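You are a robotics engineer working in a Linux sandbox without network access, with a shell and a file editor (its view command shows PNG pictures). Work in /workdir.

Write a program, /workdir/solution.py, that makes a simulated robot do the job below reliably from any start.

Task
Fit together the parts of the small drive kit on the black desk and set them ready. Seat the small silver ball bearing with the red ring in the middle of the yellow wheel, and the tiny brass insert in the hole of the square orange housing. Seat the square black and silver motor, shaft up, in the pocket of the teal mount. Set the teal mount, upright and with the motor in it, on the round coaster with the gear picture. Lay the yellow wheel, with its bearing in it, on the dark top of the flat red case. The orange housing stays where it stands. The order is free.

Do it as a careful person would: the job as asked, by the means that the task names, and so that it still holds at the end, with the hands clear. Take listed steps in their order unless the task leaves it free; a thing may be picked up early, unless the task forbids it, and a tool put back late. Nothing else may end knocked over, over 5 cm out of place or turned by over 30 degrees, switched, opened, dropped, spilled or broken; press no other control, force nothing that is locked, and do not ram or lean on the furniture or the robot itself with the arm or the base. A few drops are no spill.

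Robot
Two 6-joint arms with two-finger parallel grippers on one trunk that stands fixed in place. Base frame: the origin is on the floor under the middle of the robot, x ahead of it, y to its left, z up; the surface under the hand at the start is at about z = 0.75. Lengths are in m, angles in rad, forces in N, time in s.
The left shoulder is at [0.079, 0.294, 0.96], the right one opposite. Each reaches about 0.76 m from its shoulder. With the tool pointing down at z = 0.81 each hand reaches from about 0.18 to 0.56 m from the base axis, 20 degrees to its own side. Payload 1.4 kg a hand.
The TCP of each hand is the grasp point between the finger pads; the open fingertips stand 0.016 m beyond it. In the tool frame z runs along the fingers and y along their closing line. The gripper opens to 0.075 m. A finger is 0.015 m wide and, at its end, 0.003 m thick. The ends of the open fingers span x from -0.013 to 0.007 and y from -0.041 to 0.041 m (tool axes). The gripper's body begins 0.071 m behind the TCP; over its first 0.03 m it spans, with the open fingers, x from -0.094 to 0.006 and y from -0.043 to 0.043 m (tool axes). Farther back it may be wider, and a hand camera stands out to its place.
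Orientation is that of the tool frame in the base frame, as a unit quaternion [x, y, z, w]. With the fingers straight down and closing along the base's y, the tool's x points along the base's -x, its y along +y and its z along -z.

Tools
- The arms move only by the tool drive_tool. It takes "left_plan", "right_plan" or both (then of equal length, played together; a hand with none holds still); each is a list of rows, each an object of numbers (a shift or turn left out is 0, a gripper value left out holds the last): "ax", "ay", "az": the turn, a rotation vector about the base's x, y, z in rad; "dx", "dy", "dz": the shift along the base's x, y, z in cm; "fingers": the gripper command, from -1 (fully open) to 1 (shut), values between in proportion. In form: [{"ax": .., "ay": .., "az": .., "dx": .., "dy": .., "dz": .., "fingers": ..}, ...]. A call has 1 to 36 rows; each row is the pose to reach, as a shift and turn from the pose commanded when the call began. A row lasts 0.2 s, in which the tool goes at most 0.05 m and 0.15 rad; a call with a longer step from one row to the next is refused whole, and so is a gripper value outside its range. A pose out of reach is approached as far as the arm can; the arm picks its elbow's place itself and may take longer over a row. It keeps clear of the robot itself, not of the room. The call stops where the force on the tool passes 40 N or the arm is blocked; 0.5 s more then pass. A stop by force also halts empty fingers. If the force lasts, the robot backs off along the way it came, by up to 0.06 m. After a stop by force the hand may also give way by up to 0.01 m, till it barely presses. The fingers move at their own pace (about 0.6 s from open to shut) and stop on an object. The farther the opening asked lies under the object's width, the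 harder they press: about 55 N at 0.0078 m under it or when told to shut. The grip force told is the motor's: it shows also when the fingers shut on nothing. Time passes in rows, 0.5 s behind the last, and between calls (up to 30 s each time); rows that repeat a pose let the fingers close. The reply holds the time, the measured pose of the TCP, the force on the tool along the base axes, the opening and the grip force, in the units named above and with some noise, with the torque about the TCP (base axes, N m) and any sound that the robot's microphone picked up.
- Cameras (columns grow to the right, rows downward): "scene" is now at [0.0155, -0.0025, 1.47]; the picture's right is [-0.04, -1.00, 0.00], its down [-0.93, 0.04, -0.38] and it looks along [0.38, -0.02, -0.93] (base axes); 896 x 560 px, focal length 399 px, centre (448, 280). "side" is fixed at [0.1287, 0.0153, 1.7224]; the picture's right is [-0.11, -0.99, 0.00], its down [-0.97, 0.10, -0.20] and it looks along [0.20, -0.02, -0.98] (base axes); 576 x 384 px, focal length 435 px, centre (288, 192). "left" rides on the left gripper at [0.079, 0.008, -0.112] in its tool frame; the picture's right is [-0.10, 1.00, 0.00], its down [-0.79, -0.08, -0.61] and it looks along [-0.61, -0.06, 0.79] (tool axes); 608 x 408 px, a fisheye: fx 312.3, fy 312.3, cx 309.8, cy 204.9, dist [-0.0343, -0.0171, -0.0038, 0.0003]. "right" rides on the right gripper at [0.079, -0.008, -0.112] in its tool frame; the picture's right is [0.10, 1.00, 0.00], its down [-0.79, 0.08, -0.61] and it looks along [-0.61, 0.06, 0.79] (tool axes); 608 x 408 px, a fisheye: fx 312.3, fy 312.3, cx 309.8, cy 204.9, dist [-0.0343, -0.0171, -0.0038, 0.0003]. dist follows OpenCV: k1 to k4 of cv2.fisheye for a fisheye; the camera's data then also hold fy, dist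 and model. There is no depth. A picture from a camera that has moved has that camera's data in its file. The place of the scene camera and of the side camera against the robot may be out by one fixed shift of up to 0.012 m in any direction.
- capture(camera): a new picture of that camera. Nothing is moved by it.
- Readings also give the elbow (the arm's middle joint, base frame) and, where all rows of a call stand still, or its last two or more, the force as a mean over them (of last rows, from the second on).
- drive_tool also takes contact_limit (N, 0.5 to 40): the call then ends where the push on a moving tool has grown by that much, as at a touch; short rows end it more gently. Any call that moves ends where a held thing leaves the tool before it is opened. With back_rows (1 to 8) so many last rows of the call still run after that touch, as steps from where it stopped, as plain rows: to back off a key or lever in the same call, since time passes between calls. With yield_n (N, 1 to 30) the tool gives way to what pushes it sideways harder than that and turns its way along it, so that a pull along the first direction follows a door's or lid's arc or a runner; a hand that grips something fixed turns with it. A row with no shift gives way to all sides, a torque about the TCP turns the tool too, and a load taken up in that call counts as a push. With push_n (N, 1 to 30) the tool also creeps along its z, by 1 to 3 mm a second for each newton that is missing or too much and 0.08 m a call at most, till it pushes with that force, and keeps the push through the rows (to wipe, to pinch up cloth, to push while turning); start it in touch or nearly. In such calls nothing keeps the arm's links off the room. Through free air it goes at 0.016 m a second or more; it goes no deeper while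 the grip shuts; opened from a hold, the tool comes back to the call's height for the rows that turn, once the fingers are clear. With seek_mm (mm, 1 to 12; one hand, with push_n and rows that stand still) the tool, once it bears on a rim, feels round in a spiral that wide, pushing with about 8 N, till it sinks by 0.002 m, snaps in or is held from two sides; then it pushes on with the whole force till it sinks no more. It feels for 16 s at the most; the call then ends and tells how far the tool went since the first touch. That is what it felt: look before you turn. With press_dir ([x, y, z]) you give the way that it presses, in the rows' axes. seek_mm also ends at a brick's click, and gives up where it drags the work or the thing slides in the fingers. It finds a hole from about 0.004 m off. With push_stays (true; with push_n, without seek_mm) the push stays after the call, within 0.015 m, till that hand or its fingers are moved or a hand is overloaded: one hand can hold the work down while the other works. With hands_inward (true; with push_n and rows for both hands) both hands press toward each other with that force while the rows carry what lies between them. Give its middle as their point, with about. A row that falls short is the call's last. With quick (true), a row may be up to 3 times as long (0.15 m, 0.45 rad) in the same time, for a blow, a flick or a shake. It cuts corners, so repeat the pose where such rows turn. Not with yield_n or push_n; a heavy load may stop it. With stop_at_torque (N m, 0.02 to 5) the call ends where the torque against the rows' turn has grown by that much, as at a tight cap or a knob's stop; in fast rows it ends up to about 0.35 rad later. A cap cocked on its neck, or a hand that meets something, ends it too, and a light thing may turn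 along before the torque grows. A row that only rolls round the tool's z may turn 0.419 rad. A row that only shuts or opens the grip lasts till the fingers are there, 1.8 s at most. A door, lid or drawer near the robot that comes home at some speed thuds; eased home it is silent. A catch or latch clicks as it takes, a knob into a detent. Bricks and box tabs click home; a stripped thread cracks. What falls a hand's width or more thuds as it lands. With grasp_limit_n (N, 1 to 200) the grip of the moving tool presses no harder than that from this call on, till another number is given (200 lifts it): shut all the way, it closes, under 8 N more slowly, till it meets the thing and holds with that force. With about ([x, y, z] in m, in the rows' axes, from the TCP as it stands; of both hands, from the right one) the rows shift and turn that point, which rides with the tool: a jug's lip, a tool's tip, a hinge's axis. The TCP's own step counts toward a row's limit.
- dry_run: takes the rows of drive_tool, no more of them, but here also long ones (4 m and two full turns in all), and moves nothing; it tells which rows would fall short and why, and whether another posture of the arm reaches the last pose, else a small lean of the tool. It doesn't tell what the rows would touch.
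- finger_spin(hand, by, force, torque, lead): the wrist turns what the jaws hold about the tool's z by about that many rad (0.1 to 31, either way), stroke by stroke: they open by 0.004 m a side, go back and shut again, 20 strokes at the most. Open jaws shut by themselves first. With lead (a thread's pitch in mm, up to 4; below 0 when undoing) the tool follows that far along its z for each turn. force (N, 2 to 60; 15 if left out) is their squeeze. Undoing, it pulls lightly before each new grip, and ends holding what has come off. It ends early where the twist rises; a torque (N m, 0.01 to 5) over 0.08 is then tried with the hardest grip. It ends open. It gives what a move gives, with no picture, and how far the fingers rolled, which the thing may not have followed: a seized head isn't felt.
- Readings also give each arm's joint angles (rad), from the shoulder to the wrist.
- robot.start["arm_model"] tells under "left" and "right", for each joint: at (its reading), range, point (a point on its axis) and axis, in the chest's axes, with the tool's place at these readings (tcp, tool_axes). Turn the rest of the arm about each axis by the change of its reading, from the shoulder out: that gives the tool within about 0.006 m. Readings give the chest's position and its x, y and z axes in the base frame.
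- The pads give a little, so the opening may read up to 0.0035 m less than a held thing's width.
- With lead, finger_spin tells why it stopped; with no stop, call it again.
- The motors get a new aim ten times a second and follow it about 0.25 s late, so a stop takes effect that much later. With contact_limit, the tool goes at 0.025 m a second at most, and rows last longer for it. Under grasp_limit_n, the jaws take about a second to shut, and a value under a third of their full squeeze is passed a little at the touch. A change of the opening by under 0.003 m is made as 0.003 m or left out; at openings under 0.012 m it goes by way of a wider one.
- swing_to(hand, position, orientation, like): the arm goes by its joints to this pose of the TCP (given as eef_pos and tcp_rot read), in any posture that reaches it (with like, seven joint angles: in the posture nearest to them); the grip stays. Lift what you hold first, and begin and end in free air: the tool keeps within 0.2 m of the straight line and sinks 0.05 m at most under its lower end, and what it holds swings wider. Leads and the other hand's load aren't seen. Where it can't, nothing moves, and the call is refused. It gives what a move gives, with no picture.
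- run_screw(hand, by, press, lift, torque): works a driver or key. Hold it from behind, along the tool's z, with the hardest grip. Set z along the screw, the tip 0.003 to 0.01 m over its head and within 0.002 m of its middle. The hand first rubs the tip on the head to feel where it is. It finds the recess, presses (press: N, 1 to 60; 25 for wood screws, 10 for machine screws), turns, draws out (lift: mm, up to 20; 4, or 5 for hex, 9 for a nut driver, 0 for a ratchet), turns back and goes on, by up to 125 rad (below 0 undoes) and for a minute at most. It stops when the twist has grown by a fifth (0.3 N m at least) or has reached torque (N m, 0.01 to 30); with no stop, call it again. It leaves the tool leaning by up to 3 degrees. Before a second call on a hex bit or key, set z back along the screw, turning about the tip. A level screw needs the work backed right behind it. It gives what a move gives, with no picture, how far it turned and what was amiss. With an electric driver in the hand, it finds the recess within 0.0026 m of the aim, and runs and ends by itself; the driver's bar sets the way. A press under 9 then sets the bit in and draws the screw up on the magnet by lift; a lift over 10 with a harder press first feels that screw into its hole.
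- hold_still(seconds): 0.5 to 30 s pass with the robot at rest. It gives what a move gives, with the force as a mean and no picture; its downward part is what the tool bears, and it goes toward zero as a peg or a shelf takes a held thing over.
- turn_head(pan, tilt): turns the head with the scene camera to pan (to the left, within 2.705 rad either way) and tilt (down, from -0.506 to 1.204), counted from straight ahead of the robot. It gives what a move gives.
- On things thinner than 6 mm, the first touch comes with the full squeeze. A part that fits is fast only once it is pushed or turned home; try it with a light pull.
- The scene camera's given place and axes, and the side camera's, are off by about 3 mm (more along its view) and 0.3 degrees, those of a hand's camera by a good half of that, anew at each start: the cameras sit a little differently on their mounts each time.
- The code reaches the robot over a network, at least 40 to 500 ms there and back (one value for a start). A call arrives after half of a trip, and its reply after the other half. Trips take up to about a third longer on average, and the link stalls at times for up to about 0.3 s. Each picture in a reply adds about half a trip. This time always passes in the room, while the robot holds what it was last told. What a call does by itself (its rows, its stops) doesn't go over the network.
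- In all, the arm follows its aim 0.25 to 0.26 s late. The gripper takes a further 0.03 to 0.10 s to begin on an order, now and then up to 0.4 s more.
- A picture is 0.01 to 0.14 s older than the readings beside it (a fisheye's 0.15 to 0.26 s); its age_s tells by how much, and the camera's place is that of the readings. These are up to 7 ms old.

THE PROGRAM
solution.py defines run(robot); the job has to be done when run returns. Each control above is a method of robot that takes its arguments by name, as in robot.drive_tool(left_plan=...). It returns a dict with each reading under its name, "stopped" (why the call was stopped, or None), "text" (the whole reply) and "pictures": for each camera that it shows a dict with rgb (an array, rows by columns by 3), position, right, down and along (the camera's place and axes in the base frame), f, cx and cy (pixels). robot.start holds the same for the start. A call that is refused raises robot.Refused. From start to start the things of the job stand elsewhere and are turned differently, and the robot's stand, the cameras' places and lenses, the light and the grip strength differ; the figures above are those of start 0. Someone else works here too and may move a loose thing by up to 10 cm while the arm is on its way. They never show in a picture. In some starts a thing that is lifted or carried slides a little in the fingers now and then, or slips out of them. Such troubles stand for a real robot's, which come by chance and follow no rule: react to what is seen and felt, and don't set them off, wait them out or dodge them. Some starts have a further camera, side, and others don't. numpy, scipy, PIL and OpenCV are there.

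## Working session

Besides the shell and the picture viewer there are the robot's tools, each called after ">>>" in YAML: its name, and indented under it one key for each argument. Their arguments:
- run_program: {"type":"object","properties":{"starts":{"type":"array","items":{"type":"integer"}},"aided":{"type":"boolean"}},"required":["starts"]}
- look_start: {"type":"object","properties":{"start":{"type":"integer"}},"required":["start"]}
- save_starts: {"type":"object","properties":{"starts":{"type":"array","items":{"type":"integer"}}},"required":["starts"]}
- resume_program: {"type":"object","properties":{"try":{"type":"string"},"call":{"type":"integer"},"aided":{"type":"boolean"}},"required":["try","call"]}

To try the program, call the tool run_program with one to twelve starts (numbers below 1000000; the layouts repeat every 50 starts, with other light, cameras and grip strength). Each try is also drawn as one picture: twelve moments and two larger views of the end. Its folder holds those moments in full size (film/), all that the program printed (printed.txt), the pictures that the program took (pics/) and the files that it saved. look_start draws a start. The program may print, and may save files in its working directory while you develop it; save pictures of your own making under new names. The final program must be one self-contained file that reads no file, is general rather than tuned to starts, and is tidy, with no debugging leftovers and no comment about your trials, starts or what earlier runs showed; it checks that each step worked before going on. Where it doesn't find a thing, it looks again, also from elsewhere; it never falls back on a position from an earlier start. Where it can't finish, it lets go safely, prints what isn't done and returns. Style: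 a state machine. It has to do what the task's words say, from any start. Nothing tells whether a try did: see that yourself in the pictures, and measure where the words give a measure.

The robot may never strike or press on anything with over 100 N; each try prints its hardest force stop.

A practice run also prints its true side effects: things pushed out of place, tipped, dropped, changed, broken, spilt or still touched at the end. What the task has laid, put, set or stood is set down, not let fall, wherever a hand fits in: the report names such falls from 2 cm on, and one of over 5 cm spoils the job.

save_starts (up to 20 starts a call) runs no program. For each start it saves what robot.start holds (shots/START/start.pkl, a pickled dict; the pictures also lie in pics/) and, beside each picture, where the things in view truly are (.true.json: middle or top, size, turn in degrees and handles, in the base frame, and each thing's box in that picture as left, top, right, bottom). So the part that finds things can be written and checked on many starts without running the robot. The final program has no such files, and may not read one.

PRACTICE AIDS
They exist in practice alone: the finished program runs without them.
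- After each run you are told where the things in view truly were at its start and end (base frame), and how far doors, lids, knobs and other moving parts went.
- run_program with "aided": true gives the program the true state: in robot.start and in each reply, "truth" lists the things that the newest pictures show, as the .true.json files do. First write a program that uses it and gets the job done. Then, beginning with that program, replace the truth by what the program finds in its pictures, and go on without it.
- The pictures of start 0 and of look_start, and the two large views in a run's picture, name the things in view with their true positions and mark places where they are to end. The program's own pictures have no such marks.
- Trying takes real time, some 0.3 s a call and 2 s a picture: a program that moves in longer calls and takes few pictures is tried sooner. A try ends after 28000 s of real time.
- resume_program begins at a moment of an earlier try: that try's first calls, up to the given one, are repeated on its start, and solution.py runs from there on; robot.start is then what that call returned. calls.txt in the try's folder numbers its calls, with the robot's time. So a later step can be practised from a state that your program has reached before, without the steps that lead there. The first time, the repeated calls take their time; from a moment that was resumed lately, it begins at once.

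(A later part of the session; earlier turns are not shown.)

```bash
cd /workdir && cat src/a_geometry.py src/b_things.py src/c_view.py
```

```text
"""Fits the drive kit together and sets it ready.

The head camera finds the things. A Kalman filter matches edge models of them to every
picture and so learns where they are, where the hands truly are and how a part sits in the
fingers. A state machine (class Job) takes each part to its place and checks every step.
"""
import math
from collections import namedtuple

import cv2
import numpy as np
from scipy.ndimage import gaussian_filter1d
from scipy.spatial import ConvexHull
from scipy.spatial.transform import Rotation

MM = 0.001
DESK = 0.75
UP = np.array([0.0, 0.0, 1.0])
SIDES = ("left", "right")


# ------------------------------------------------------------------------------ geometry

def skew(v):
    return np.array([[0, -v[2], v[1]], [v[2], 0, -v[0]], [-v[1], v[0], 0]])


def turn(vector):
    return Rotation.from_rotvec(vector).as_matrix()


def turn_between(a, b):
    """The rotation vector that takes pose a to pose b, in base axes."""
    return Rotation.from_matrix(b[..., :3, :3] @ np.swapaxes(a[..., :3, :3], -1, -2)).as_rotvec()


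def frame(rotation, place):
    """4x4 poses from rotations and places."""
    rotation, place = np.asarray(rotation), np.asarray(place)
    pose = np.zeros(np.broadcast(rotation[..., 0, 0], place[..., 0]).shape + (4, 4))
    pose[..., :3, :3], pose[..., :3, 3], pose[..., 3, 3] = rotation, place, 1
    return pose


def upright(place, yaw=0.0):
    return frame(turn(np.multiply.outer(yaw, UP)), place)


def shifted(pose, shift):
    return frame(pose[..., :3, :3], pose[..., :3, 3] + shift)


def mapped(pose, points):
    return points @ np.swapaxes(pose[..., :3, :3], -1, -2) + pose[..., None, :3, 3]


def yaw_of(pose):
    """The turn about the vertical of a thing, or the heading of a hand."""
    return math.atan2(-pose[0, 1], pose[1, 1])


def wrapped(angle, period=2 * math.pi):
    return (angle + period / 2) % period - period / 2


def tool_axes(heading, tilt):
    """Fingers down, their tips swung forward by tilt about the level closing line."""
    return turn(np.multiply.outer(heading, UP)) @ turn([0, -tilt, 0]) @ np.diag([-1.0, 1.0, -1.0])


def between(a, b, count):
    """Poses on the straight way from a to b, with b as the last."""
    share = np.arange(1, count + 1)[:, None] / count
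    return frame(turn(share * turn_between(a, b)) @ a[:3, :3], a[:3, 3] + share * (b - a)[:3, 3])


def circle(radius, count=32, centre=(0, 0)):
    """An outline as points (mm) and outward normals."""
    angles = (np.arange(count) + 0.5) * 2 * math.pi / count
    normals = np.c_[np.cos(angles), np.sin(angles)]
    return normals * radius + centre, normals


def rectangle(half_x, half_y, count=8, corner=3):
    points, normals = [], []
    for out, half, nx, ny in ((half_x, half_y, 1, 0), (half_y, half_x, 0, 1),
                              (half_x, half_y, -1, 0), (half_y, half_x, 0, -1)):
        along = np.linspace(corner - half, half - corner, count)
        points.append(np.c_[nx * out - ny * along, ny * out + nx * along])
        normals.append(np.tile([float(nx), float(ny)], (count, 1)))
    return np.vstack(points), np.vstack(normals)


def joined(outlines):
    return tuple(np.vstack(column) for column in zip(*outlines))


def raised(outline, height):
    return np.c_[outline[0], np.full(len(outline[0]), height)] * MM


class Solid:
    """The convex hull of some corners."""

    def __init__(self, corners):
        self.corners = corners
        planes = np.unique(ConvexHull(corners).equations.round(7), axis=0)
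        self.normals, self.offsets = planes[:, :3].T, -planes[:, 3]

    def distance(self, pose, points):
        return ((points - pose[:3, 3]) @ pose[:3, :3] @ self.normals - self.offsets).max(-1)

    def entry(self, pose, eye, points, margin):
        """Where rays from the eye (0) through the points (1) enter it; inf if they miss."""
        origin = (eye - pose[:3, 3]) @ pose[:3, :3]
        rate = (points - eye) @ pose[:3, :3] @ self.normals
        share = (self.offsets + margin - origin @ self.normals) / np.where(np.abs(rate) < 1e-12, 1e-12, rate)
        first, last = np.where(rate < 0, share, 0).max(1), np.where(rate >= 0, share, 9).min(1)
        return np.where(first < last, first, np.inf)


def prism(outline, bottom, top):
    return Solid(np.vstack([raised(outline, bottom), raised(outline, top)]))


# ---------------------------------------------------------------------------- the things

CHANNELS = {"yellow": (0.5, 0.5, -1), "orange": (1, 0, -1), "teal": (-1, 0.5, 0.5),
            "red": (1, -0.5, -0.5), "grey": (0.33, 0.34, 0.33), "warm": (0.7, 0.3, 0)}
FAR, ALL, NEAR = -1, 0, 1

# An edge is a level outline (mm). Its inside is brighter (sign 1) or darker (-1) in its
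# channel. It shows on the side far from the camera, on the near side or all round. A fine
# edge is used from close by only, and a mouth only while nothing sits in it.
Edge = namedtuple("Edge", "outline height channel sign side fine mouth", defaults=(False, False))


class Shape:
    """A thing's model: convex solids, edges, its symmetry and a patch of known colour."""

    def __init__(self, solids, edges, patch, colour, period=0.0):
        self.solids = [prism(*body) for body in solids]
        self.base = raised(solids[0][0], 0)
        self.radius = np.hypot(*self.base[:, :2].T).max()
        self.top = patch[1] * MM
        self.patch = raised(*patch)
        self.colour = np.array(colour) / np.linalg.norm(colour)
        self.period = period
        self.edges = edges
        self.points = np.vstack([raised(edge.outline, edge.height) for edge in edges])
        self.normals = np.pad(np.vstack([edge.outline[1] for edge in edges]), ((0, 0), (0, 1)))
        self.group = np.repeat(np.arange(len(edges)), [len(edge.outline[0]) for edge in edges])
        self.channel, self.sign, self.side, self.fine, self.mouth = (
            np.array(column)[self.group] for column in list(zip(*edges))[2:])


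def box(half_x, half_y):
    return rectangle(half_x, half_y, 7, 0)


SCREW_HOLES = joined([circle(1.15, 6, (x, y)) for x in (-15.5, 15.5) for y in (-15.5, 15.5)])

SHAPES = {
    "coaster": Shape(
        [(circle(50, 16), 0, 8)],
        [Edge(circle(49.9, 40), 8.2, "grey", 1, FAR), Edge(circle(44.4, 40), 7.8, "grey", -1, ALL)],
        (circle(47, 16), 8), (1, 0.97, 1)),
    "mount": Shape(
        [(box(45, 28), 0, 4), (box(28, 28), 4, 25)],
        [Edge(rectangle(27.85, 27.85), 24.7, "teal", 1, FAR),
         Edge(rectangle(44.8, 27.8, 12), 3.0, "teal", 1, FAR),
         Edge(rectangle(44.9, 28, 12), 1.6, "teal", 1, NEAR),
         Edge(rectangle(22.9, 22.9), 24.3, "teal", -1, ALL, mouth=True)],
        (rectangle(25.5, 25.5, 4), 25), (0.2, 1, 1), math.pi),
    "wheel": Shape(
        [(circle(22, 16), 0, 16)],
        [Edge(circle(22.1), 15.9, "yellow", 1, FAR), Edge(circle(21.7), 0, "yellow", 1, NEAR),
         Edge(circle(11.85, 24), 16, "warm", -1, ALL, mouth=True)],
        (circle(17, 12), 16), (1, 0.92, 0.17)),
    "housing": Shape(
        [(box(25, 25), 0, 20), (circle(11, 16), 20, 23.5)],
        [Edge(rectangle(25.27, 25.27), 20, "orange", 1, FAR),
         Edge(rectangle(25.06, 25.06), -0.2, "orange", 1, NEAR),
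         Edge(circle(5.68, 20), 23.4, "warm", -1, ALL, mouth=True)],
        (rectangle(18, 18, 4), 20), (1, 0.5, 0.17), math.pi / 2),
    "case": Shape(
        [(box(62, 35), 0, 20)],
        [Edge(rectangle(62.9, 35.4, 8, 15), 16.3, "red", 1, FAR),
         Edge(rectangle(62.5, 34.9, 8, 15), 2.5, "red", 1, NEAR),
         Edge(rectangle(52.6, 26, 8, 12), 20.8, "red", -1, ALL)],
        (rectangle(57, 30, 4, 15), 19), (1, 0.25, 0.25), math.pi),
    "motor": Shape(
        [(box(21, 21), 0, 34.4), (box(17, 17), 34.4, 38), (circle(2.5, 8), 38, 60)],
        [Edge(rectangle(21.1, 21.1, 10, 5), 34.7, "grey", 1, ALL),
         Edge(SCREW_HOLES, 38.7, "grey", -1, ALL, fine=True)],
        (circle(14, 12), 38), (1, 1, 1), math.pi / 2),
    "bearing": Shape(
        [(circle(11, 16), 0, 7)],
        [Edge(circle(8.6, 24), 6.8, "red", 1, ALL), Edge(circle(5.65, 16), 6.8, "red", -1, ALL, fine=True),
         Edge(circle(11.1, 24), 6.9, "grey", 1, ALL), Edge(circle(3.55, 12), 6.9, "grey", -1, ALL)],
        (circle(7.1, 12), 7), (1, 0.5, 0.5)),
    "insert": Shape(
        [(circle(4.4, 16), 0, 9)],
        [Edge(circle(4.6, 20), 8.7, "orange", 1, ALL), Edge(circle(1.55, 10), 8.85, "warm", -1, ALL, fine=True)],
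        (circle(3, 8), 9), (1, 0.75, 0.35)),
}

# How a part is gripped: its width, the height of the fingertips over its foot, its weight.
Grip = namedtuple("Grip", "width tips weight")
GRIPS = {"insert": Grip(9 * MM, 4 * MM, 0.0), "bearing": Grip(22 * MM, 3 * MM, 0.1),
         "motor": Grip(42 * MM, 23 * MM, 2.5), "wheel": Grip(44 * MM, 3 * MM, 0.3),
         "mount": Grip(56 * MM, 8 * MM, 0.4)}

# Where a part goes: heights of the host's mouth and seat, and how far off it may come down.
Step = namedtuple("Step", "part host mouth seat play")
STEPS = (Step("insert", "housing", 23.5 * MM, 15.5 * MM, 0.4 * MM),
         Step("bearing", "wheel", 16 * MM, 9.5 * MM, 0.35 * MM),
         Step("motor", "mount", 25 * MM, 5 * MM, 0.6 * MM),
         Step("wheel", "case", 20.5 * MM, 20.5 * MM, 1.5 * MM),
         Step("mount", "coaster", 8 * MM, 8 * MM, 1.5 * MM))


# ------------------------------------------------------------------------------ the hand

OPEN = 75 * MM
TIP = np.array([1.5, 0, 16]) * MM
TIP_HALF = 5.5 * MM

# One finger in the tool frame (mm), y counted from its pad.
FINGER_OUTLINE = MM * np.array([
    (-7.4, 0, 12.2), (-11.4, 0, 8.2), (-16.2, 0, 2.2), (-21.7, 0, -5.8), (-27, 0, -13.8),
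    (-31.9, 0, -21.8), (-37, 0, -29.8), (-43.6, 0, -37.8), (7.4, 1.4, 12.2), (7.4, 2.7, 8.2),
    (7.4, 3.8, 2.2), (7.4, 5.2, -5.8), (7.4, 6.8, -13.8), (7.4, 10, -21.8), (7.4, 13.3, -29.8),
    (7.4, 16.6, -37.8), (7.4, 20, -45.8), (3.4, 0, 14.5), (-0.6, 0, 14.8)])
FINGER_SKIN = MM * np.array([
    (x, y, z) for z, back, thick in ((16, -4, 3), (8, -11, 4), (0, -18, 5), (-10, -25, 6), (-22, -32, 10),
                                     (-34, -41, 15), (-46, -50, 20), (-60, -60, 22))
    for x in np.linspace(back, 7.4, 2 + (7 - back) // 12) for y in (0, thick)])
FINGER_SOLIDS = [Solid(FINGER_SKIN * [1, sign, 1]) for sign in (1, -1)]
PALM_SOLID = Solid(MM * np.array([(x, y, z) for x in (-94, 8) for y in (-50, 50) for z in (-62, -140)]))

# Balls (x, y, z, radius) that cover the gripper's body, the wrist and the camera on its stalk.
HAND_BALLS = MM * np.array(
    [(x, y, -86, 16) for x in (-80, -56, -32, -8) for y in (-36, -12, 12, 36)]
    + [(-44, 0, -130, 48), (-44, 0, -186, 48), (85, 0, -120, 28), (55, 0, -120, 14), (28, 0, -120, 14)])


def both_fingers(points, opening):
    one = points + [0, opening / 2, 0]
    return np.vstack([one, one * [1, -1, 1]])


# ------------------------------------------------------------------------------ pictures

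Outline = namedtuple("Outline", "index points pixels normals share")


class View:
    """One picture with its lens. pose is the best guess of the camera's true pose."""

    BORDER = 130

    def __init__(self, camera, picture):
        self.camera = camera
        self.rgb = picture["rgb"].astype(np.float32)
        self.size = np.array(self.rgb.shape[1::-1])
        axes = Rotation.from_matrix(np.array([picture[key] for key in ("right", "down", "along")]).T)
        self.told = self.pose = frame(axes.as_matrix(), picture["position"])
        self.focal = np.array([picture["f"], picture.get("fy", picture["f"])])
        self.centre = np.array([picture["cx"], picture["cy"]]) - 0.5
        self.fisheye = np.r_[1, picture["dist"]][::-1] if picture.get("model") == "fisheye" else None
        self.blocks = []
        self.cache = {}

    @property
    def eye(self):
        return self.pose[:3, 3]

    def image(self, points):
        """Pixels of points given in the camera's frame."""
        if self.fisheye is None:
            return points[..., :2] / np.maximum(points[..., 2:], 1e-3) * self.focal + self.centre
        off = np.hypot(points[..., 0], points[..., 1]) + 1e-12
        angle = np.minimum(np.arctan2(off, points[..., 2]), 1.35)
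        bent = angle * np.polyval(self.fisheye, angle ** 2)
        return points[..., :2] * (bent / off)[..., None] * self.focal + self.centre

    def project(self, points):
        return self.image((points - self.eye) @ self.pose[:3, :3])

    def inside(self, pixels):
        ok = ((pixels > 3) & (pixels < self.size - 4)).all(-1)
        return ok if self.fisheye is None else ok & (np.linalg.norm(pixels - self.centre, axis=-1) < 292)

    def jacobian(self, points):
        """Pixels per metre that the points move: (points, 2, 3)."""
        return np.moveaxis(self.project(points + 1e-5 * np.eye(3)[:, None]) - self.project(points), 0, 2) / 1e-5

    def scale(self, point):
        return self.focal[0] / np.linalg.norm(point - self.eye)

    @staticmethod
    def sample(image, pixels, mode=cv2.INTER_LINEAR):
        pixels = pixels.astype(np.float32)
        return cv2.remap(image, pixels[..., 0], pixels[..., 1], mode, borderMode=cv2.BORDER_REPLICATE)

    def channel(self, name):
        if name not in self.cache:
            self.cache[name] = self.rgb @ np.float32(CHANNELS[name])
        return self.cache[name]

    def directions(self, name, blur):
        """The channel's gradient, squashed to about unit length on a clear edge."""
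        if (name, blur) not in self.cache:
            smooth = cv2.GaussianBlur(self.channel(name), (0, 0), blur)
            slope = np.dstack([cv2.Sobel(smooth, -1, 1, 0), cv2.Sobel(smooth, -1, 0, 1)]) / 8
            slope /= np.linalg.norm(slope, axis=2, keepdims=True) + 2.7 / blur
            self.cache[name, blur] = np.pad(slope, ((self.BORDER,) * 2, (self.BORDER,) * 2, (0, 0)))
        return self.cache[name, blur]

    def outline(self, shape, pose, others=(), filled=False):
        """The edge points of a thing at this pose that the picture should show."""
        points, normals = mapped(pose, shape.points), shape.normals @ pose[:3, :3].T
        sight = self.eye - points
        sight /= np.linalg.norm(sight, axis=1, keepdims=True)
        rim = shape.side != ALL
        ok = ~rim | ((normals * sight).sum(1) * shape.side > 0.03 * (shape.side == NEAR))
        ok &= ~(shape.mouth & filled) & ~(shape.fine & (self.scale(pose[:3, 3]) < 1 / MM)) & (sight @ pose[:3, 2] > 0.2)
        beside = points + 2 * MM * np.where(rim[:, None], normals, sight)
        for solid in shape.solids:
            hit = solid.entry(pose, self.eye, beside, -0.3 * MM)
            ok &= np.where(rim, np.isinf(hit), hit > 1)
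        unhidden = max(1, ok.sum())
        pixels = self.project(points)
        ok &= self.inside(pixels)
        for solid, where in list(others) + self.blocks:
            if ok.any():
                ok[ok] = solid.entry(where, self.eye, points[ok], 0.7 * MM) > 1
        points, normals, pixels = points[ok], normals[ok], pixels[ok]
        along = self.project(points + np.cross(pose[:3, 2], normals) * 1e-4) - pixels
        across = along[:, ::-1] * [-1, 1] / (np.linalg.norm(along, axis=1, keepdims=True) + 1e-12)
        across *= np.sign(((self.project(points + normals * 1e-4) - pixels) * across).sum(1))[:, None]
        return Outline(np.flatnonzero(ok), points, pixels, across, ok.sum() / unhidden)

    def slide(self, shape, outline, reach, blur=0.9):
        """The best score (0 to 1) of the outline when slid by up to reach pixels, and that shift."""
        reach = int(min(reach, self.BORDER))
        score = np.zeros((2 * reach + 1, 2 * reach + 1), np.float32)
        corners = np.rint(outline.pixels).astype(int) + self.BORDER - reach
        wanted = (-outline.normals * shape.sign[outline.index, None]).astype(np.float32)
        for (u, v), direction, name in zip(corners, wanted, shape.channel[outline.index]):
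            score += self.directions(name, blur)[v:v + 2 * reach + 1, u:u + 2 * reach + 1] @ direction
        _, best, _, place = cv2.minMaxLoc(score)
        return best / len(wanted), np.array(place) - reach

    def edges(self, shape, outline, reach):
        """How far along its normal each point's edge lies (pixels), and how strong it is."""
        steps = np.arange(-reach - 2.5, reach + 2.51, 0.25)
        lines = outline.pixels[:, None] + outline.normals[:, None] * steps[:, None]
        along = outline.normals[:, None, ::-1] * [-1, 1]
        profile = np.zeros(lines.shape[:2], np.float32)
        channels = shape.channel[outline.index]
        for name in set(channels):
            own = channels == name
            for aside in (-0.7, 0, 0.7):
                profile[own] += self.sample(self.channel(name), lines[own] + aside * along[own], cv2.INTER_CUBIC) / 3
        fall = -4 * gaussian_filter1d(profile, 2.6, order=1, mode="nearest") * shape.sign[outline.index, None]
        middle, steps = fall[:, 1:-1], steps[1:-1]
        peak = (middle > fall[:, :-2]) & (middle >= fall[:, 2:]) & (np.abs(steps) <= reach) & (middle > 2.5)
        merit = peak * np.sqrt(np.abs(middle)) / (1 + (steps / (0.6 * reach)) ** 2)
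        best, found = merit.argmax(1), merit.max(1) > 0
        before, top, after = (fall[np.arange(len(best)), best + k] for k in range(3))
        offset = steps[best] + 0.125 * (before - after) / np.minimum(before - 2 * top + after, -1e-6)
        return offset * found, top * found

    def tint(self, shape, pose):
        """How well the colour of the thing's patch agrees with the picture (0 to 1)."""
        colours = self.sample(self.rgb, self.project(mapped(pose, shape.patch))[None])[0] + 1
        angles = np.arccos(np.minimum(colours @ shape.colour / np.linalg.norm(colours, axis=1), 1))
        return 1 / (1 + (np.quantile(angles, 0.4) / 0.3) ** 4)

    def uncovered(self, others):
        """A mask of the picture without the hand and the other things."""
        mask = self.inside(np.dstack(np.meshgrid(*map(np.arange, self.size)))).astype(np.uint8)
        for solid, where in others + self.blocks:
            pixels = self.project(mapped(where, solid.corners))
            if self.inside(pixels).any():
                cv2.fillConvexPoly(mask, cv2.convexHull(np.rint(pixels).astype(np.int32)), 0)
        return cv2.erode(mask, np.ones((5, 5)))

    def blobs(self, shape, centre, reach, height, others):
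        """Places on a level, within reach of centre, where a spot of the thing's size stands out.

        Each comes with a merit (0 to 1) that is high where bare surface lies all round it.
        """
        pitch = min(2 * MM, shape.radius / 4)
        steps = np.arange(-reach, reach, pitch)
        grid = np.stack(np.meshgrid(centre[0] + steps, centre[1] + steps, height), -1)[:, :, 0]
        pixels, mask = self.project(grid + UP * shape.top), self.uncovered(others)
        shown = self.sample(mask, pixels, cv2.INTER_NEAREST) > 0
        if not shown.any():
            return []
        surface = np.median(self.sample(self.rgb, pixels)[shown], axis=0) + 1
        above = self.sample(self.channel(shape.edges[0].channel), pixels)
        above[~shown] = np.median(above[shown])
        width = 0.6 * shape.radius / pitch
        spot = cv2.GaussianBlur(above, (0, 0), width) - cv2.GaussianBlur(above, (0, 0), 2 * width)
        peaks = (spot == cv2.dilate(spot, np.ones((7, 7)))) & (spot > 1) & shown
        if not peaks.any():
            return []
        places, ring = grid[peaks], raised(circle(shape.radius / MM + 5, 24), 0)
        beyond = (places - self.eye) @ ring.T > 0
        around = self.project(places[:, None] + ring + beyond[..., None] * UP * shape.top)
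        colours, free = self.sample(self.rgb, around), self.sample(mask, around, cv2.INTER_NEAREST)
        gain = colours.sum(-1) / surface.sum()
        plain = (gain < 1.7) & (np.linalg.norm(colours - gain[..., None] * surface, axis=-1) < 16)
        bare = (plain * free).sum(1) / np.maximum(free.sum(1), 6)
        merit = bare ** (3 if shape.radius < 15 * MM else 0.4)
        return [(places[k], merit[k]) for k in np.argsort(-spot[peaks] * bare ** 3)]

    def contrast(self):
        smooth = cv2.GaussianBlur(np.log(self.rgb + 10), (0, 0), 0.8)
        slope = np.sqrt((cv2.Sobel(smooth, -1, 1, 0) ** 2 + cv2.Sobel(smooth, -1, 0, 1) ** 2).mean(2))
        return slope / (slope + 0.5)
```

```bash
cd /workdir && cat src/d_arm.py src/e_world.py
```

```text
# ------------------------------------------------------------------------------ the arms

class Stopped(Exception):
    """A move ended early."""


class Arm:
    """Kinematics and motion of one arm. Joint values are those that the motors read."""

    JOINTS = [0, 1, 3, 4, 5, 6]
    STIFFNESS = np.array([80, 80, 80, 15, 10, 10.0])
    FRICTION = np.array([3.5, 11, 8, 4, 4, 5]) * 1e-3
    LEAST_STEP = np.array([4, 2, 2.5, 0.8, 0.8, 4]) * 1e-3
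    STRAIGHT_ELBOW = 0.3

    def __init__(self, robot, side):
        self.robot, self.side = robot, side
        model, chest = robot.start["arm_model"][side], np.array(robot.start["chest position"])
        self.q = self.rest = np.array(model["at"])[self.JOINTS]
        self.low, self.high = np.array(model["range"])[self.JOINTS].T + [[0.01], [-0.01]]
        self.low[2] = max(self.low[2], self.STRAIGHT_ELBOW)
        self.pivots = np.array(model["point"])[self.JOINTS] + chest
        self.axes = np.array(model["axis"])[self.JOINTS]
        self.axes /= np.linalg.norm(self.axes, axis=1, keepdims=True)
        self.twists = [np.block([[skew(axis), np.cross(pivot, axis)[:, None]], [np.zeros((1, 4))]])
                       for axis, pivot in zip(self.axes, self.pivots)]
        self.home = frame(Rotation.from_matrix(np.array(model["tool_axes"]).T).as_matrix(), model["tcp"] + chest)
        self.aim = self.home
        self.planned = self.ahead = self.q
        self.lead = np.array([-self.FRICTION, self.FRICTION])
        self.rising = np.ones(6, int)
        self.load = 0.0
        self.opening = robot.start[side + "_gripper_width"]
        self.mount = np.linalg.inv(self.home) @ View(side, robot.start["pictures"][side]).told
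        self.finger_shift = np.zeros(3)
        self.finger_views = []

    def forward(self, q):
        """Tool poses, Jacobians and joint places for one or many postures."""
        pose = np.broadcast_to(np.eye(4), q.shape[:-1] + (4, 4))
        pivots, axes = [], []
        for k, twist in enumerate(self.twists):
            pivots.append(pose[..., :3, :3] @ self.pivots[k] + pose[..., :3, 3])
            axes.append(pose[..., :3, :3] @ self.axes[k])
            angle = (q[..., k] - self.rest[k])[..., None, None]
            pose = pose @ (np.eye(4) + np.sin(angle) * twist + (1 - np.cos(angle)) * (twist @ twist))
        pose, pivots, axes = pose @ self.home, np.stack(pivots, -2), np.stack(axes, -2)
        jacobian = np.concatenate([np.cross(axes, pose[..., None, :3, 3] - pivots), axes], -1)
        return pose, np.swapaxes(jacobian, -1, -2), pivots

    def inverse(self, goals, offset=0.0, start=None):
        """The joint values whose sum with offset comes nearest to the goals, and the misses."""
        q = np.broadcast_to(self.rest if start is None else start, goals.shape[:-2] + (6,))
        weight = np.array([1, 1, 1, 0.15, 0.15, 0.15])
        for _ in range(40):
            pose, jacobian, _ = self.forward(q + offset)
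            error = np.concatenate([(goals - pose)[..., :3, 3], turn_between(pose, goals)], -1) * weight
            miss = np.linalg.norm(error, axis=-1)
            jacobian = jacobian * weight[:, None]
            pull = np.einsum("...ij,...i->...j", jacobian, error)
            free = ~(((q <= self.low) & (pull < 0)) | ((q >= self.high) & (pull > 0)))
            jacobian = jacobian * free[..., None, :]
            normal = np.swapaxes(jacobian, -1, -2) @ jacobian + np.eye(6) * (1e-6 + 0.05 * miss ** 2)[..., None, None]
            step = np.linalg.solve(normal, (pull * free)[..., None])[..., 0]
            longest = np.abs(step).max(-1, keepdims=True)
            if longest.max() < 1e-6:
                break
            q = np.clip(q + step * 0.4 / np.maximum(longest, 0.4), self.low, self.high)
        return q, miss

    def read(self, reply):
        """Takes the joint values from a reply, sharpened by the finer reading of the TCP."""
        q = np.array(reply[self.side + "_joint angles"])[self.JOINTS]
        pose, jacobian, _ = self.forward(q)
        self.q = q + np.linalg.pinv(jacobian[:3]) @ (reply[self.side + "_eef_pos"] - pose[:3, 3])
        self.opening = reply[self.side + "_gripper_width"]

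    def sag(self, q, force):
        """How far the joints give under a downward force at the fingertips."""
        pose, jacobian, _ = self.forward(q)
        rise = jacobian[2] + np.cross(jacobian[3:].T, pose[:3, :3] @ TIP)[:, 2]
        return -force * rise / self.STIFFNESS

    def send(self, aims, opening=None):
        """Drives through commanded poses, in as many rows as the limits of a row need."""
        poses = [self.aim]
        for aim in aims:
            length = max(np.linalg.norm((aim - poses[-1])[:3, 3]) / 0.045,
                         np.linalg.norm(turn_between(poses[-1], aim)) / 0.13)
            poses.extend(between(poses[-1], aim, max(1, math.ceil(length))))
        grip = {} if opening is None else {"fingers": float(np.clip(1 - 2 * opening / OPEN, -1, 1))}
        for first in range(1, len(poses), 36):
            rows = [dict(zip(("dx", "dy", "dz", "ax", "ay", "az"),
                             np.r_[100 * (pose - self.aim)[:3, 3], turn_between(self.aim, pose)].tolist()), **grip)
                    for pose in poses[first:first + 36]]
            reply = self.robot.drive_tool(**{self.side + "_plan": rows})
            self.read(reply)
            if reply["stopped"]:
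                self.aim, self.planned, self.ahead = self.forward(self.q)[0], self.q, self.q
                raise Stopped(reply["stopped"])
            self.aim = poses[first + len(rows) - 1]

    def follow(self, path, opening=None, push=0.0, free=True):
        """Moves through postures. Each joint is commanded ahead by its friction and its sag.

        In free air the lead is corrected by where the joints come to rest. push (one value or
        one for each posture) is a downward force that the fingertips are to exert.
        """
        joints, commands, moved = np.arange(6), [], np.zeros(6, bool)
        if free:
            self.planned = self.q
        for q, force in zip(path, np.broadcast_to(push, len(path))):
            moving = np.abs(q - self.planned) > 3e-4
            moved |= moving
            self.rising = np.where(moving, q > self.planned, self.rising)
            self.planned = np.where(moving, q, self.planned)
            self.ahead = np.where(moving, q + self.lead[self.rising, joints], self.ahead)
            commands.append(self.ahead - self.sag(q, self.load - force))
        commands = np.clip(commands + commands[-1:], self.low, self.high)
        self.send(self.forward(commands)[0], opening)
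        if free:
            short = (self.planned - self.q) * moved
            self.lead[self.rising, joints] += 0.8 * short
            self.lead[1 - self.rising, joints] += 0.45 * short
            half = np.clip((self.lead[1] - self.lead[0]) / 2, 0.5 * self.FRICTION, 1.6 * self.FRICTION)
            self.lead[1 - self.rising, joints] = self.lead[self.rising, joints] + 2 * half * (1 - 2 * self.rising)

    def trim(self, goal):
        """A posture near the goal that leaves out joint steps too small to be made cleanly."""
        pose, jacobian, _ = self.forward(self.q)
        jacobian = jacobian.copy()
        jacobian[:3] += np.cross(jacobian[3:].T, pose[:3, :3] @ TIP).T
        jacobian *= np.array([1, 1, 0.5, 0.03, 0.03, 0.03])[:, None]
        wanted, step, used = jacobian @ (goal - self.q), goal - self.q, np.ones(6, bool)
        while used.any():
            size = np.where(used, np.abs(step) / self.LEAST_STEP, np.inf)
            if size.min() >= 1:
                break
            used[size.argmin()] = False
            step = np.linalg.pinv(jacobian * used) @ wanted
        return self.q + step * used

    def grip(self, opening):
        self.send([self.aim] * 2, opening)

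    def find_fingers(self, view):
        """Measures where the fingers truly are against the camera, from their outline."""
        if len(self.finger_views) >= 8:
            return
        self.finger_views.append((view.contrast(), both_fingers(FINGER_OUTLINE, self.opening)))
        to_camera, shift = np.linalg.inv(self.mount), np.zeros(3)
        for pitch, count in ((1 * MM, 8), (0.4 * MM, 3), (0.1 * MM, 4)):
            steps = np.arange(-count, count + 1) * pitch
            trials = shift + np.stack(np.meshgrid(steps, steps, steps), -1).reshape(-1, 3)
            score = sum(view.sample(contrast, view.image(mapped(to_camera, outline + trials[:, None]))).sum(1)
                        for contrast, outline in self.finger_views)
            shift = trials[score.argmax()]
        self.finger_shift = shift


# ------------------------------------------------------------------- what is where (filter)

class World:
    """A Kalman filter over the poses of the things and the errors of the hands and cameras.

    A thing's pose is kept in the frame of its parent: the room (None), a hand or another
    thing. Jacobians give the twist (velocity at the origin, turn) for a change of the state.
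    """

    DRIFT = np.array([2.5 * MM] * 3 + [0.005] * 3)
    BACKLASH = np.array([1.2, 0.6, 0.6, 1.0, 1.0, 2.0]) * 1e-3
    FIXED_CAMERA = [7 * MM] * 3 + [0.006] * 3
    HAND = [0.035] * 6 + [5 * MM] * 3 + list(DRIFT)

    def __init__(self, arms):
        self.arms = arms
        spreads = {"scene": self.FIXED_CAMERA, "side": self.FIXED_CAMERA, "left": self.HAND, "right": self.HAND,
                   **{name: [0.0] * 6 for name in SHAPES}}
        ends = np.cumsum([len(spread) for spread in spreads.values()])
        self.slots = {name: np.arange(end - len(spreads[name]), end) for name, end in zip(spreads, ends)}
        self.state = np.zeros(ends[-1])
        self.covariance = np.diag(np.concatenate(list(spreads.values())) ** 2)
        self.local, self.parent = {}, {}
        self.last_look = {side: arm.home for side, arm in arms.items()}
        self.posture = {}

    # Poses.

    @staticmethod
    def lever(axes, place):
        return np.block([[axes, skew(place) @ axes], [np.zeros((3, 3)), axes]])

    def hand(self, side, q):
        """The true tool poses for joint readings."""
        error = self.state[self.slots[side]]
        pose = self.arms[side].forward(q + error[:6])[0]
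        return frame(turn(error[12:]) @ pose[..., :3, :3], pose[..., :3, 3] + pose[..., :3, :3] @ error[6:9] + error[9:12])

    def joints(self, side, poses, start=None):
        """The joint readings for true tool poses, and by how much they miss them."""
        error = self.state[self.slots[side]]
        axes = turn(-error[12:]) @ poses[..., :3, :3]
        return self.arms[side].inverse(frame(axes, poses[..., :3, 3] - axes @ error[6:9] - error[9:12]), error[:6], start)

    def locate(self, name):
        """The pose of a thing or hand in the base frame, and its Jacobian."""
        jacobian = np.zeros((6, len(self.state)))
        if name is None:
            return np.eye(4), jacobian
        slot = self.slots[name]
        if name in SIDES:
            q = self.posture.get(name, self.arms[name].q)
            pose, rates = self.hand(name, q), self.arms[name].forward(q + self.state[slot[:6]])[1]
            jacobian[:, slot] = self.lever(np.eye(3), pose[:3, 3]) @ np.c_[rates, np.pad(pose[:3, :3], ((0, 3), (0, 0))), np.eye(6)]
            return pose, jacobian
        base, jacobian = self.locate(self.parent[name])
        pose = base @ self.corrected(self.local[name], slot)
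        jacobian[:, slot] = self.lever(base[:3, :3], pose[:3, 3])
        return pose, jacobian

    def corrected(self, pose, slot):
        return frame(turn(self.state[slot[3:]]) @ pose[:3, :3], pose[:3, 3] + self.state[slot[:3]])

    def pose(self, name):
        return self.locate(name)[0]

    def relative(self, name, to):
        return np.linalg.inv(self.pose(to)) @ self.pose(name)

    def aim_camera(self, view):
        """Gives the view its true pose and the hands that hide things; returns the Jacobian."""
        if view.camera in SIDES:
            pose, jacobian = self.locate(view.camera)
            view.pose = pose @ self.arms[view.camera].mount
            fingers = shifted(pose, pose[:3, :3] @ self.arms[view.camera].finger_shift)
            view.blocks = [(solid, shifted(fingers, sign * pose[:3, 1] * view.opening / 2))
                           for solid, sign in zip(FINGER_SOLIDS, (1, -1))] + [(PALM_SOLID, pose)]
            return jacobian
        slot, jacobian = self.slots[view.camera], np.zeros((6, len(self.state)))
        view.pose = self.corrected(view.told, slot)
        jacobian[:, slot] = self.lever(np.eye(3), view.eye)
        return jacobian

    def family(self, name):
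        """The thing or hand with all that rides on it."""
        return [name] + [member for child, parent in self.parent.items() if parent == name for member in self.family(child)]

    def solids(self, but=()):
        poses = {name: self.pose(name) for name in self.local if name not in but}
        return [(solid, pose) for name, pose in poses.items() for solid in SHAPES[name].solids]

    # Changes.

    def put(self, name, local, spread, parent=None):
        """Starts a thing afresh at a pose in its parent's frame."""
        slot = self.slots[name]
        self.local[name], self.parent[name] = local, parent
        self.state[slot] = self.covariance[slot] = self.covariance[:, slot] = 0
        self.loosen(name, spread)

    def loosen(self, name, spread):
        slot = self.slots[name]
        self.covariance[slot, slot] += np.square(spread)

    def attach(self, name, parent):
        """Lets a thing ride on another parent from now on."""
        (pose, jacobian), (base, base_jacobian) = self.locate(name), self.locate(parent)
        slot, change = self.slots[name], np.eye(len(self.state))
        change[slot] = np.linalg.solve(self.lever(base[:3, :3], pose[:3, 3]), jacobian - base_jacobian)
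        self.covariance = change @ self.covariance @ change.T
        self.local[name], self.parent[name], self.state[slot] = np.linalg.inv(base) @ pose, parent, 0

    def drift(self, side, q):
        """A hand's error wanders as it moves from one picture to the next."""
        pose, rates, _ = self.arms[side].forward(q)
        way = np.linalg.norm((pose - self.last_look[side])[:3, 3]) + 0.1 * np.linalg.norm(turn_between(self.last_look[side], pose))
        slot, kept = self.slots[side][9:], math.exp(-way / 0.8)
        self.state[slot] *= kept
        self.covariance[slot] *= kept
        self.covariance[:, slot] *= kept
        self.covariance[np.ix_(slot, slot)] += np.diag(self.DRIFT ** 2 * (1 - kept ** 2)) + rates * self.BACKLASH ** 2 @ rates.T
        self.last_look[side] = pose

    def posterior(self, prior, information, pull):
        """The state and covariance after measurements that were linearised at the present state."""
        covariance = np.linalg.solve(np.eye(len(prior)) + self.covariance @ information, self.covariance)
        return prior + covariance @ (pull + information @ (self.state - prior)), (covariance + covariance.T) / 2

    # Matching models to a picture.

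    def outline(self, view, name, pose, others):
        return view.outline(SHAPES[name], pose, others, filled=len(self.family(name)) > 1)

    def match(self, view, name, pose, others, reach, yaws=(0.0,)):
        """Slides and turns a thing's outline; gives the score, the shift in pixels and the turn."""
        shape, best = SHAPES[name], (0.0, np.zeros(2), 0.0)
        size = shape.radius * view.scale(pose[:3, 3])
        blur = 0.9 if reach < 6 or size < 30 else 1.8
        for yaw in yaws:
            outline = self.outline(view, name, pose @ upright(np.zeros(3), yaw), others)
            if len(outline.index) >= 10 and outline.share > 0.3:
                score, shift = view.slide(shape, outline, reach, blur)
                best = max(best, (score, shift, yaw), key=lambda found: found[0])
        return best

    def match_all(self, view, names, covariance):
        """Each thing's best match near where it is expected, as weighted measurements."""
        camera, found = self.aim_camera(view), {}
        for name in names:
            pose, jacobian = self.locate(name)
            middle = pose[:3, 3] + pose[:3, 2] * SHAPES[name].top
            rows = np.vstack([view.jacobian(middle[None])[0] @ np.c_[np.eye(3), -skew(middle)],
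                              np.r_[0, 0, 0, pose[:3, 2]]]) @ (jacobian - camera)
            spread = np.sqrt(np.diag(rows @ covariance @ rows.T))
            count = min(3, int(2.5 * spread[2] / 0.07)) if SHAPES[name].period else 0
            score, shift, yaw = self.match(view, name, pose, self.solids([name]), 3.5 * spread[:2].max() + 3,
                                           0.07 * np.arange(-count, count + 1))
            if score > 0.45:
                weight = np.array([1 / 1.2, 1 / 1.2, 1 / 0.04 if count else 0])
                found[name] = (rows * weight[:, None], np.r_[shift, yaw] * weight)
        return found

    def agreeing(self, found, prior):
        """Drops matches until the rest agree with each other and with the filter."""
        def misfit(names):
            if not names:
                return 0.0
            rows, offsets = (np.concatenate(column) for column in zip(*(found[name] for name in names)))
            offsets = offsets + rows @ (self.state - prior)
            return offsets @ np.linalg.solve(rows @ self.covariance @ rows.T + np.eye(len(rows)), offsets)

        names = list(found)
        while names:
            fewer = min(([name for name in names if name != out] for out in names), key=misfit)
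            if misfit(names) - misfit(fewer) < 18:
                break
            names = fewer
        return names

    def measure(self, view, name, camera, reach):
        """What a thing's edges tell the filter, and the share of them that lie where expected."""
        shape, (pose, jacobian) = SHAPES[name], self.locate(name)
        outline = self.outline(view, name, pose, self.solids([name]))
        if len(outline.index) < 8:
            return 0.0, 0.0, 0.0
        offset, strength = view.edges(shape, outline, reach)
        slope = np.einsum("ni,nij->nj", outline.normals, view.jacobian(outline.points))
        groups = shape.group[outline.index, None] == np.arange(len(shape.edges))
        swell = groups * np.hypot(0.15, 0.1 * MM * np.linalg.norm(slope, axis=1, keepdims=True))
        rows = np.c_[slope, np.cross(outline.points, slope), swell, 0.15 * outline.normals, offset]
        weight = strength ** 2 / (strength ** 2 + 25) / 0.5 ** 2 / (1 + (offset / (0.35 * reach)) ** 2)
        sums = rows.T * weight @ rows
        bias = sums[6:-1]
        sums = sums - bias.T @ np.linalg.solve(bias[:, 6:-1] + np.eye(len(bias)), bias)
        jacobian = jacobian - camera
        return (jacobian.T @ sums[:6, :6] @ jacobian, jacobian.T @ sums[:6, -1],
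                np.mean((strength > 0) & (np.abs(offset) < 1)))

    def observe(self, view):
        """Updates the filter from a picture. Tells for each thing in plain view if it was there."""
        if view.camera in SIDES:
            arm = self.arms[view.camera]
            self.posture[arm.side] = arm.inverse(view.told @ np.linalg.inv(arm.mount), start=arm.q)[0]
            self.drift(arm.side, self.posture[arm.side])
        prior, covariance = self.state.copy(), self.covariance
        names = list(self.local)
        for _ in range(2):
            found = self.match_all(view, names, covariance)
            names = self.agreeing(found, prior)
            rows = [found[name] for name in names]
            self.state, covariance = self.posterior(prior, sum((a.T @ a for a, _ in rows), 0 * covariance),
                                                    sum((a.T @ b for a, b in rows), 0 * prior))
            seen, names = names, list(self.local)
        for reach in (3.5, 2.5, 2, 2):
            camera = self.aim_camera(view)
            fits = {name: self.measure(view, name, camera, reach) for name in seen}
            if reach == 2:
                seen = [name for name in seen if fits[name][2] > 0.4]
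            self.state, covariance = self.posterior(prior, sum((fits[name][0] for name in seen), 0 * covariance),
                                                    sum((fits[name][1] for name in seen), 0 * prior))
        self.covariance = covariance
        self.aim_camera(view)
        shares = {name: self.outline(view, name, self.pose(name), self.solids([name])).share for name in self.local}
        self.posture.clear()
        return {name: name in seen for name in self.local if name in seen or shares[name] > 0.6}

    def search(self, view, name, centre, reach, height=DESK):
        """The best pose for a thing standing at that height within reach of centre, or None."""
        shape, others = SHAPES[name], self.solids(self.family(name))
        yaws = np.arange(0, shape.period, 0.2) if shape.period else [0.0]
        best, best_score = None, 0.45
        for place, merit in view.blobs(shape, centre, reach, height, others)[:8]:
            pose = upright(place)
            for slack, trials in ((0.5 * shape.radius, yaws), (0, (-0.07, 0, 0.07) if shape.period else yaws)):
                score, shift, yaw = self.match(view, name, pose, others, 3 + slack * view.scale(place), trials)
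                rates = view.jacobian(pose[None, :3, 3] + UP * shape.top)[0, :, :2]
                pose = shifted(pose, np.r_[np.linalg.solve(rates, shift), 0]) @ upright(np.zeros(3), yaw)
            score *= merit * view.tint(shape, pose)
            if score > best_score:
                best, best_score = pose, score
        self.last_score = best_score
        return best
```

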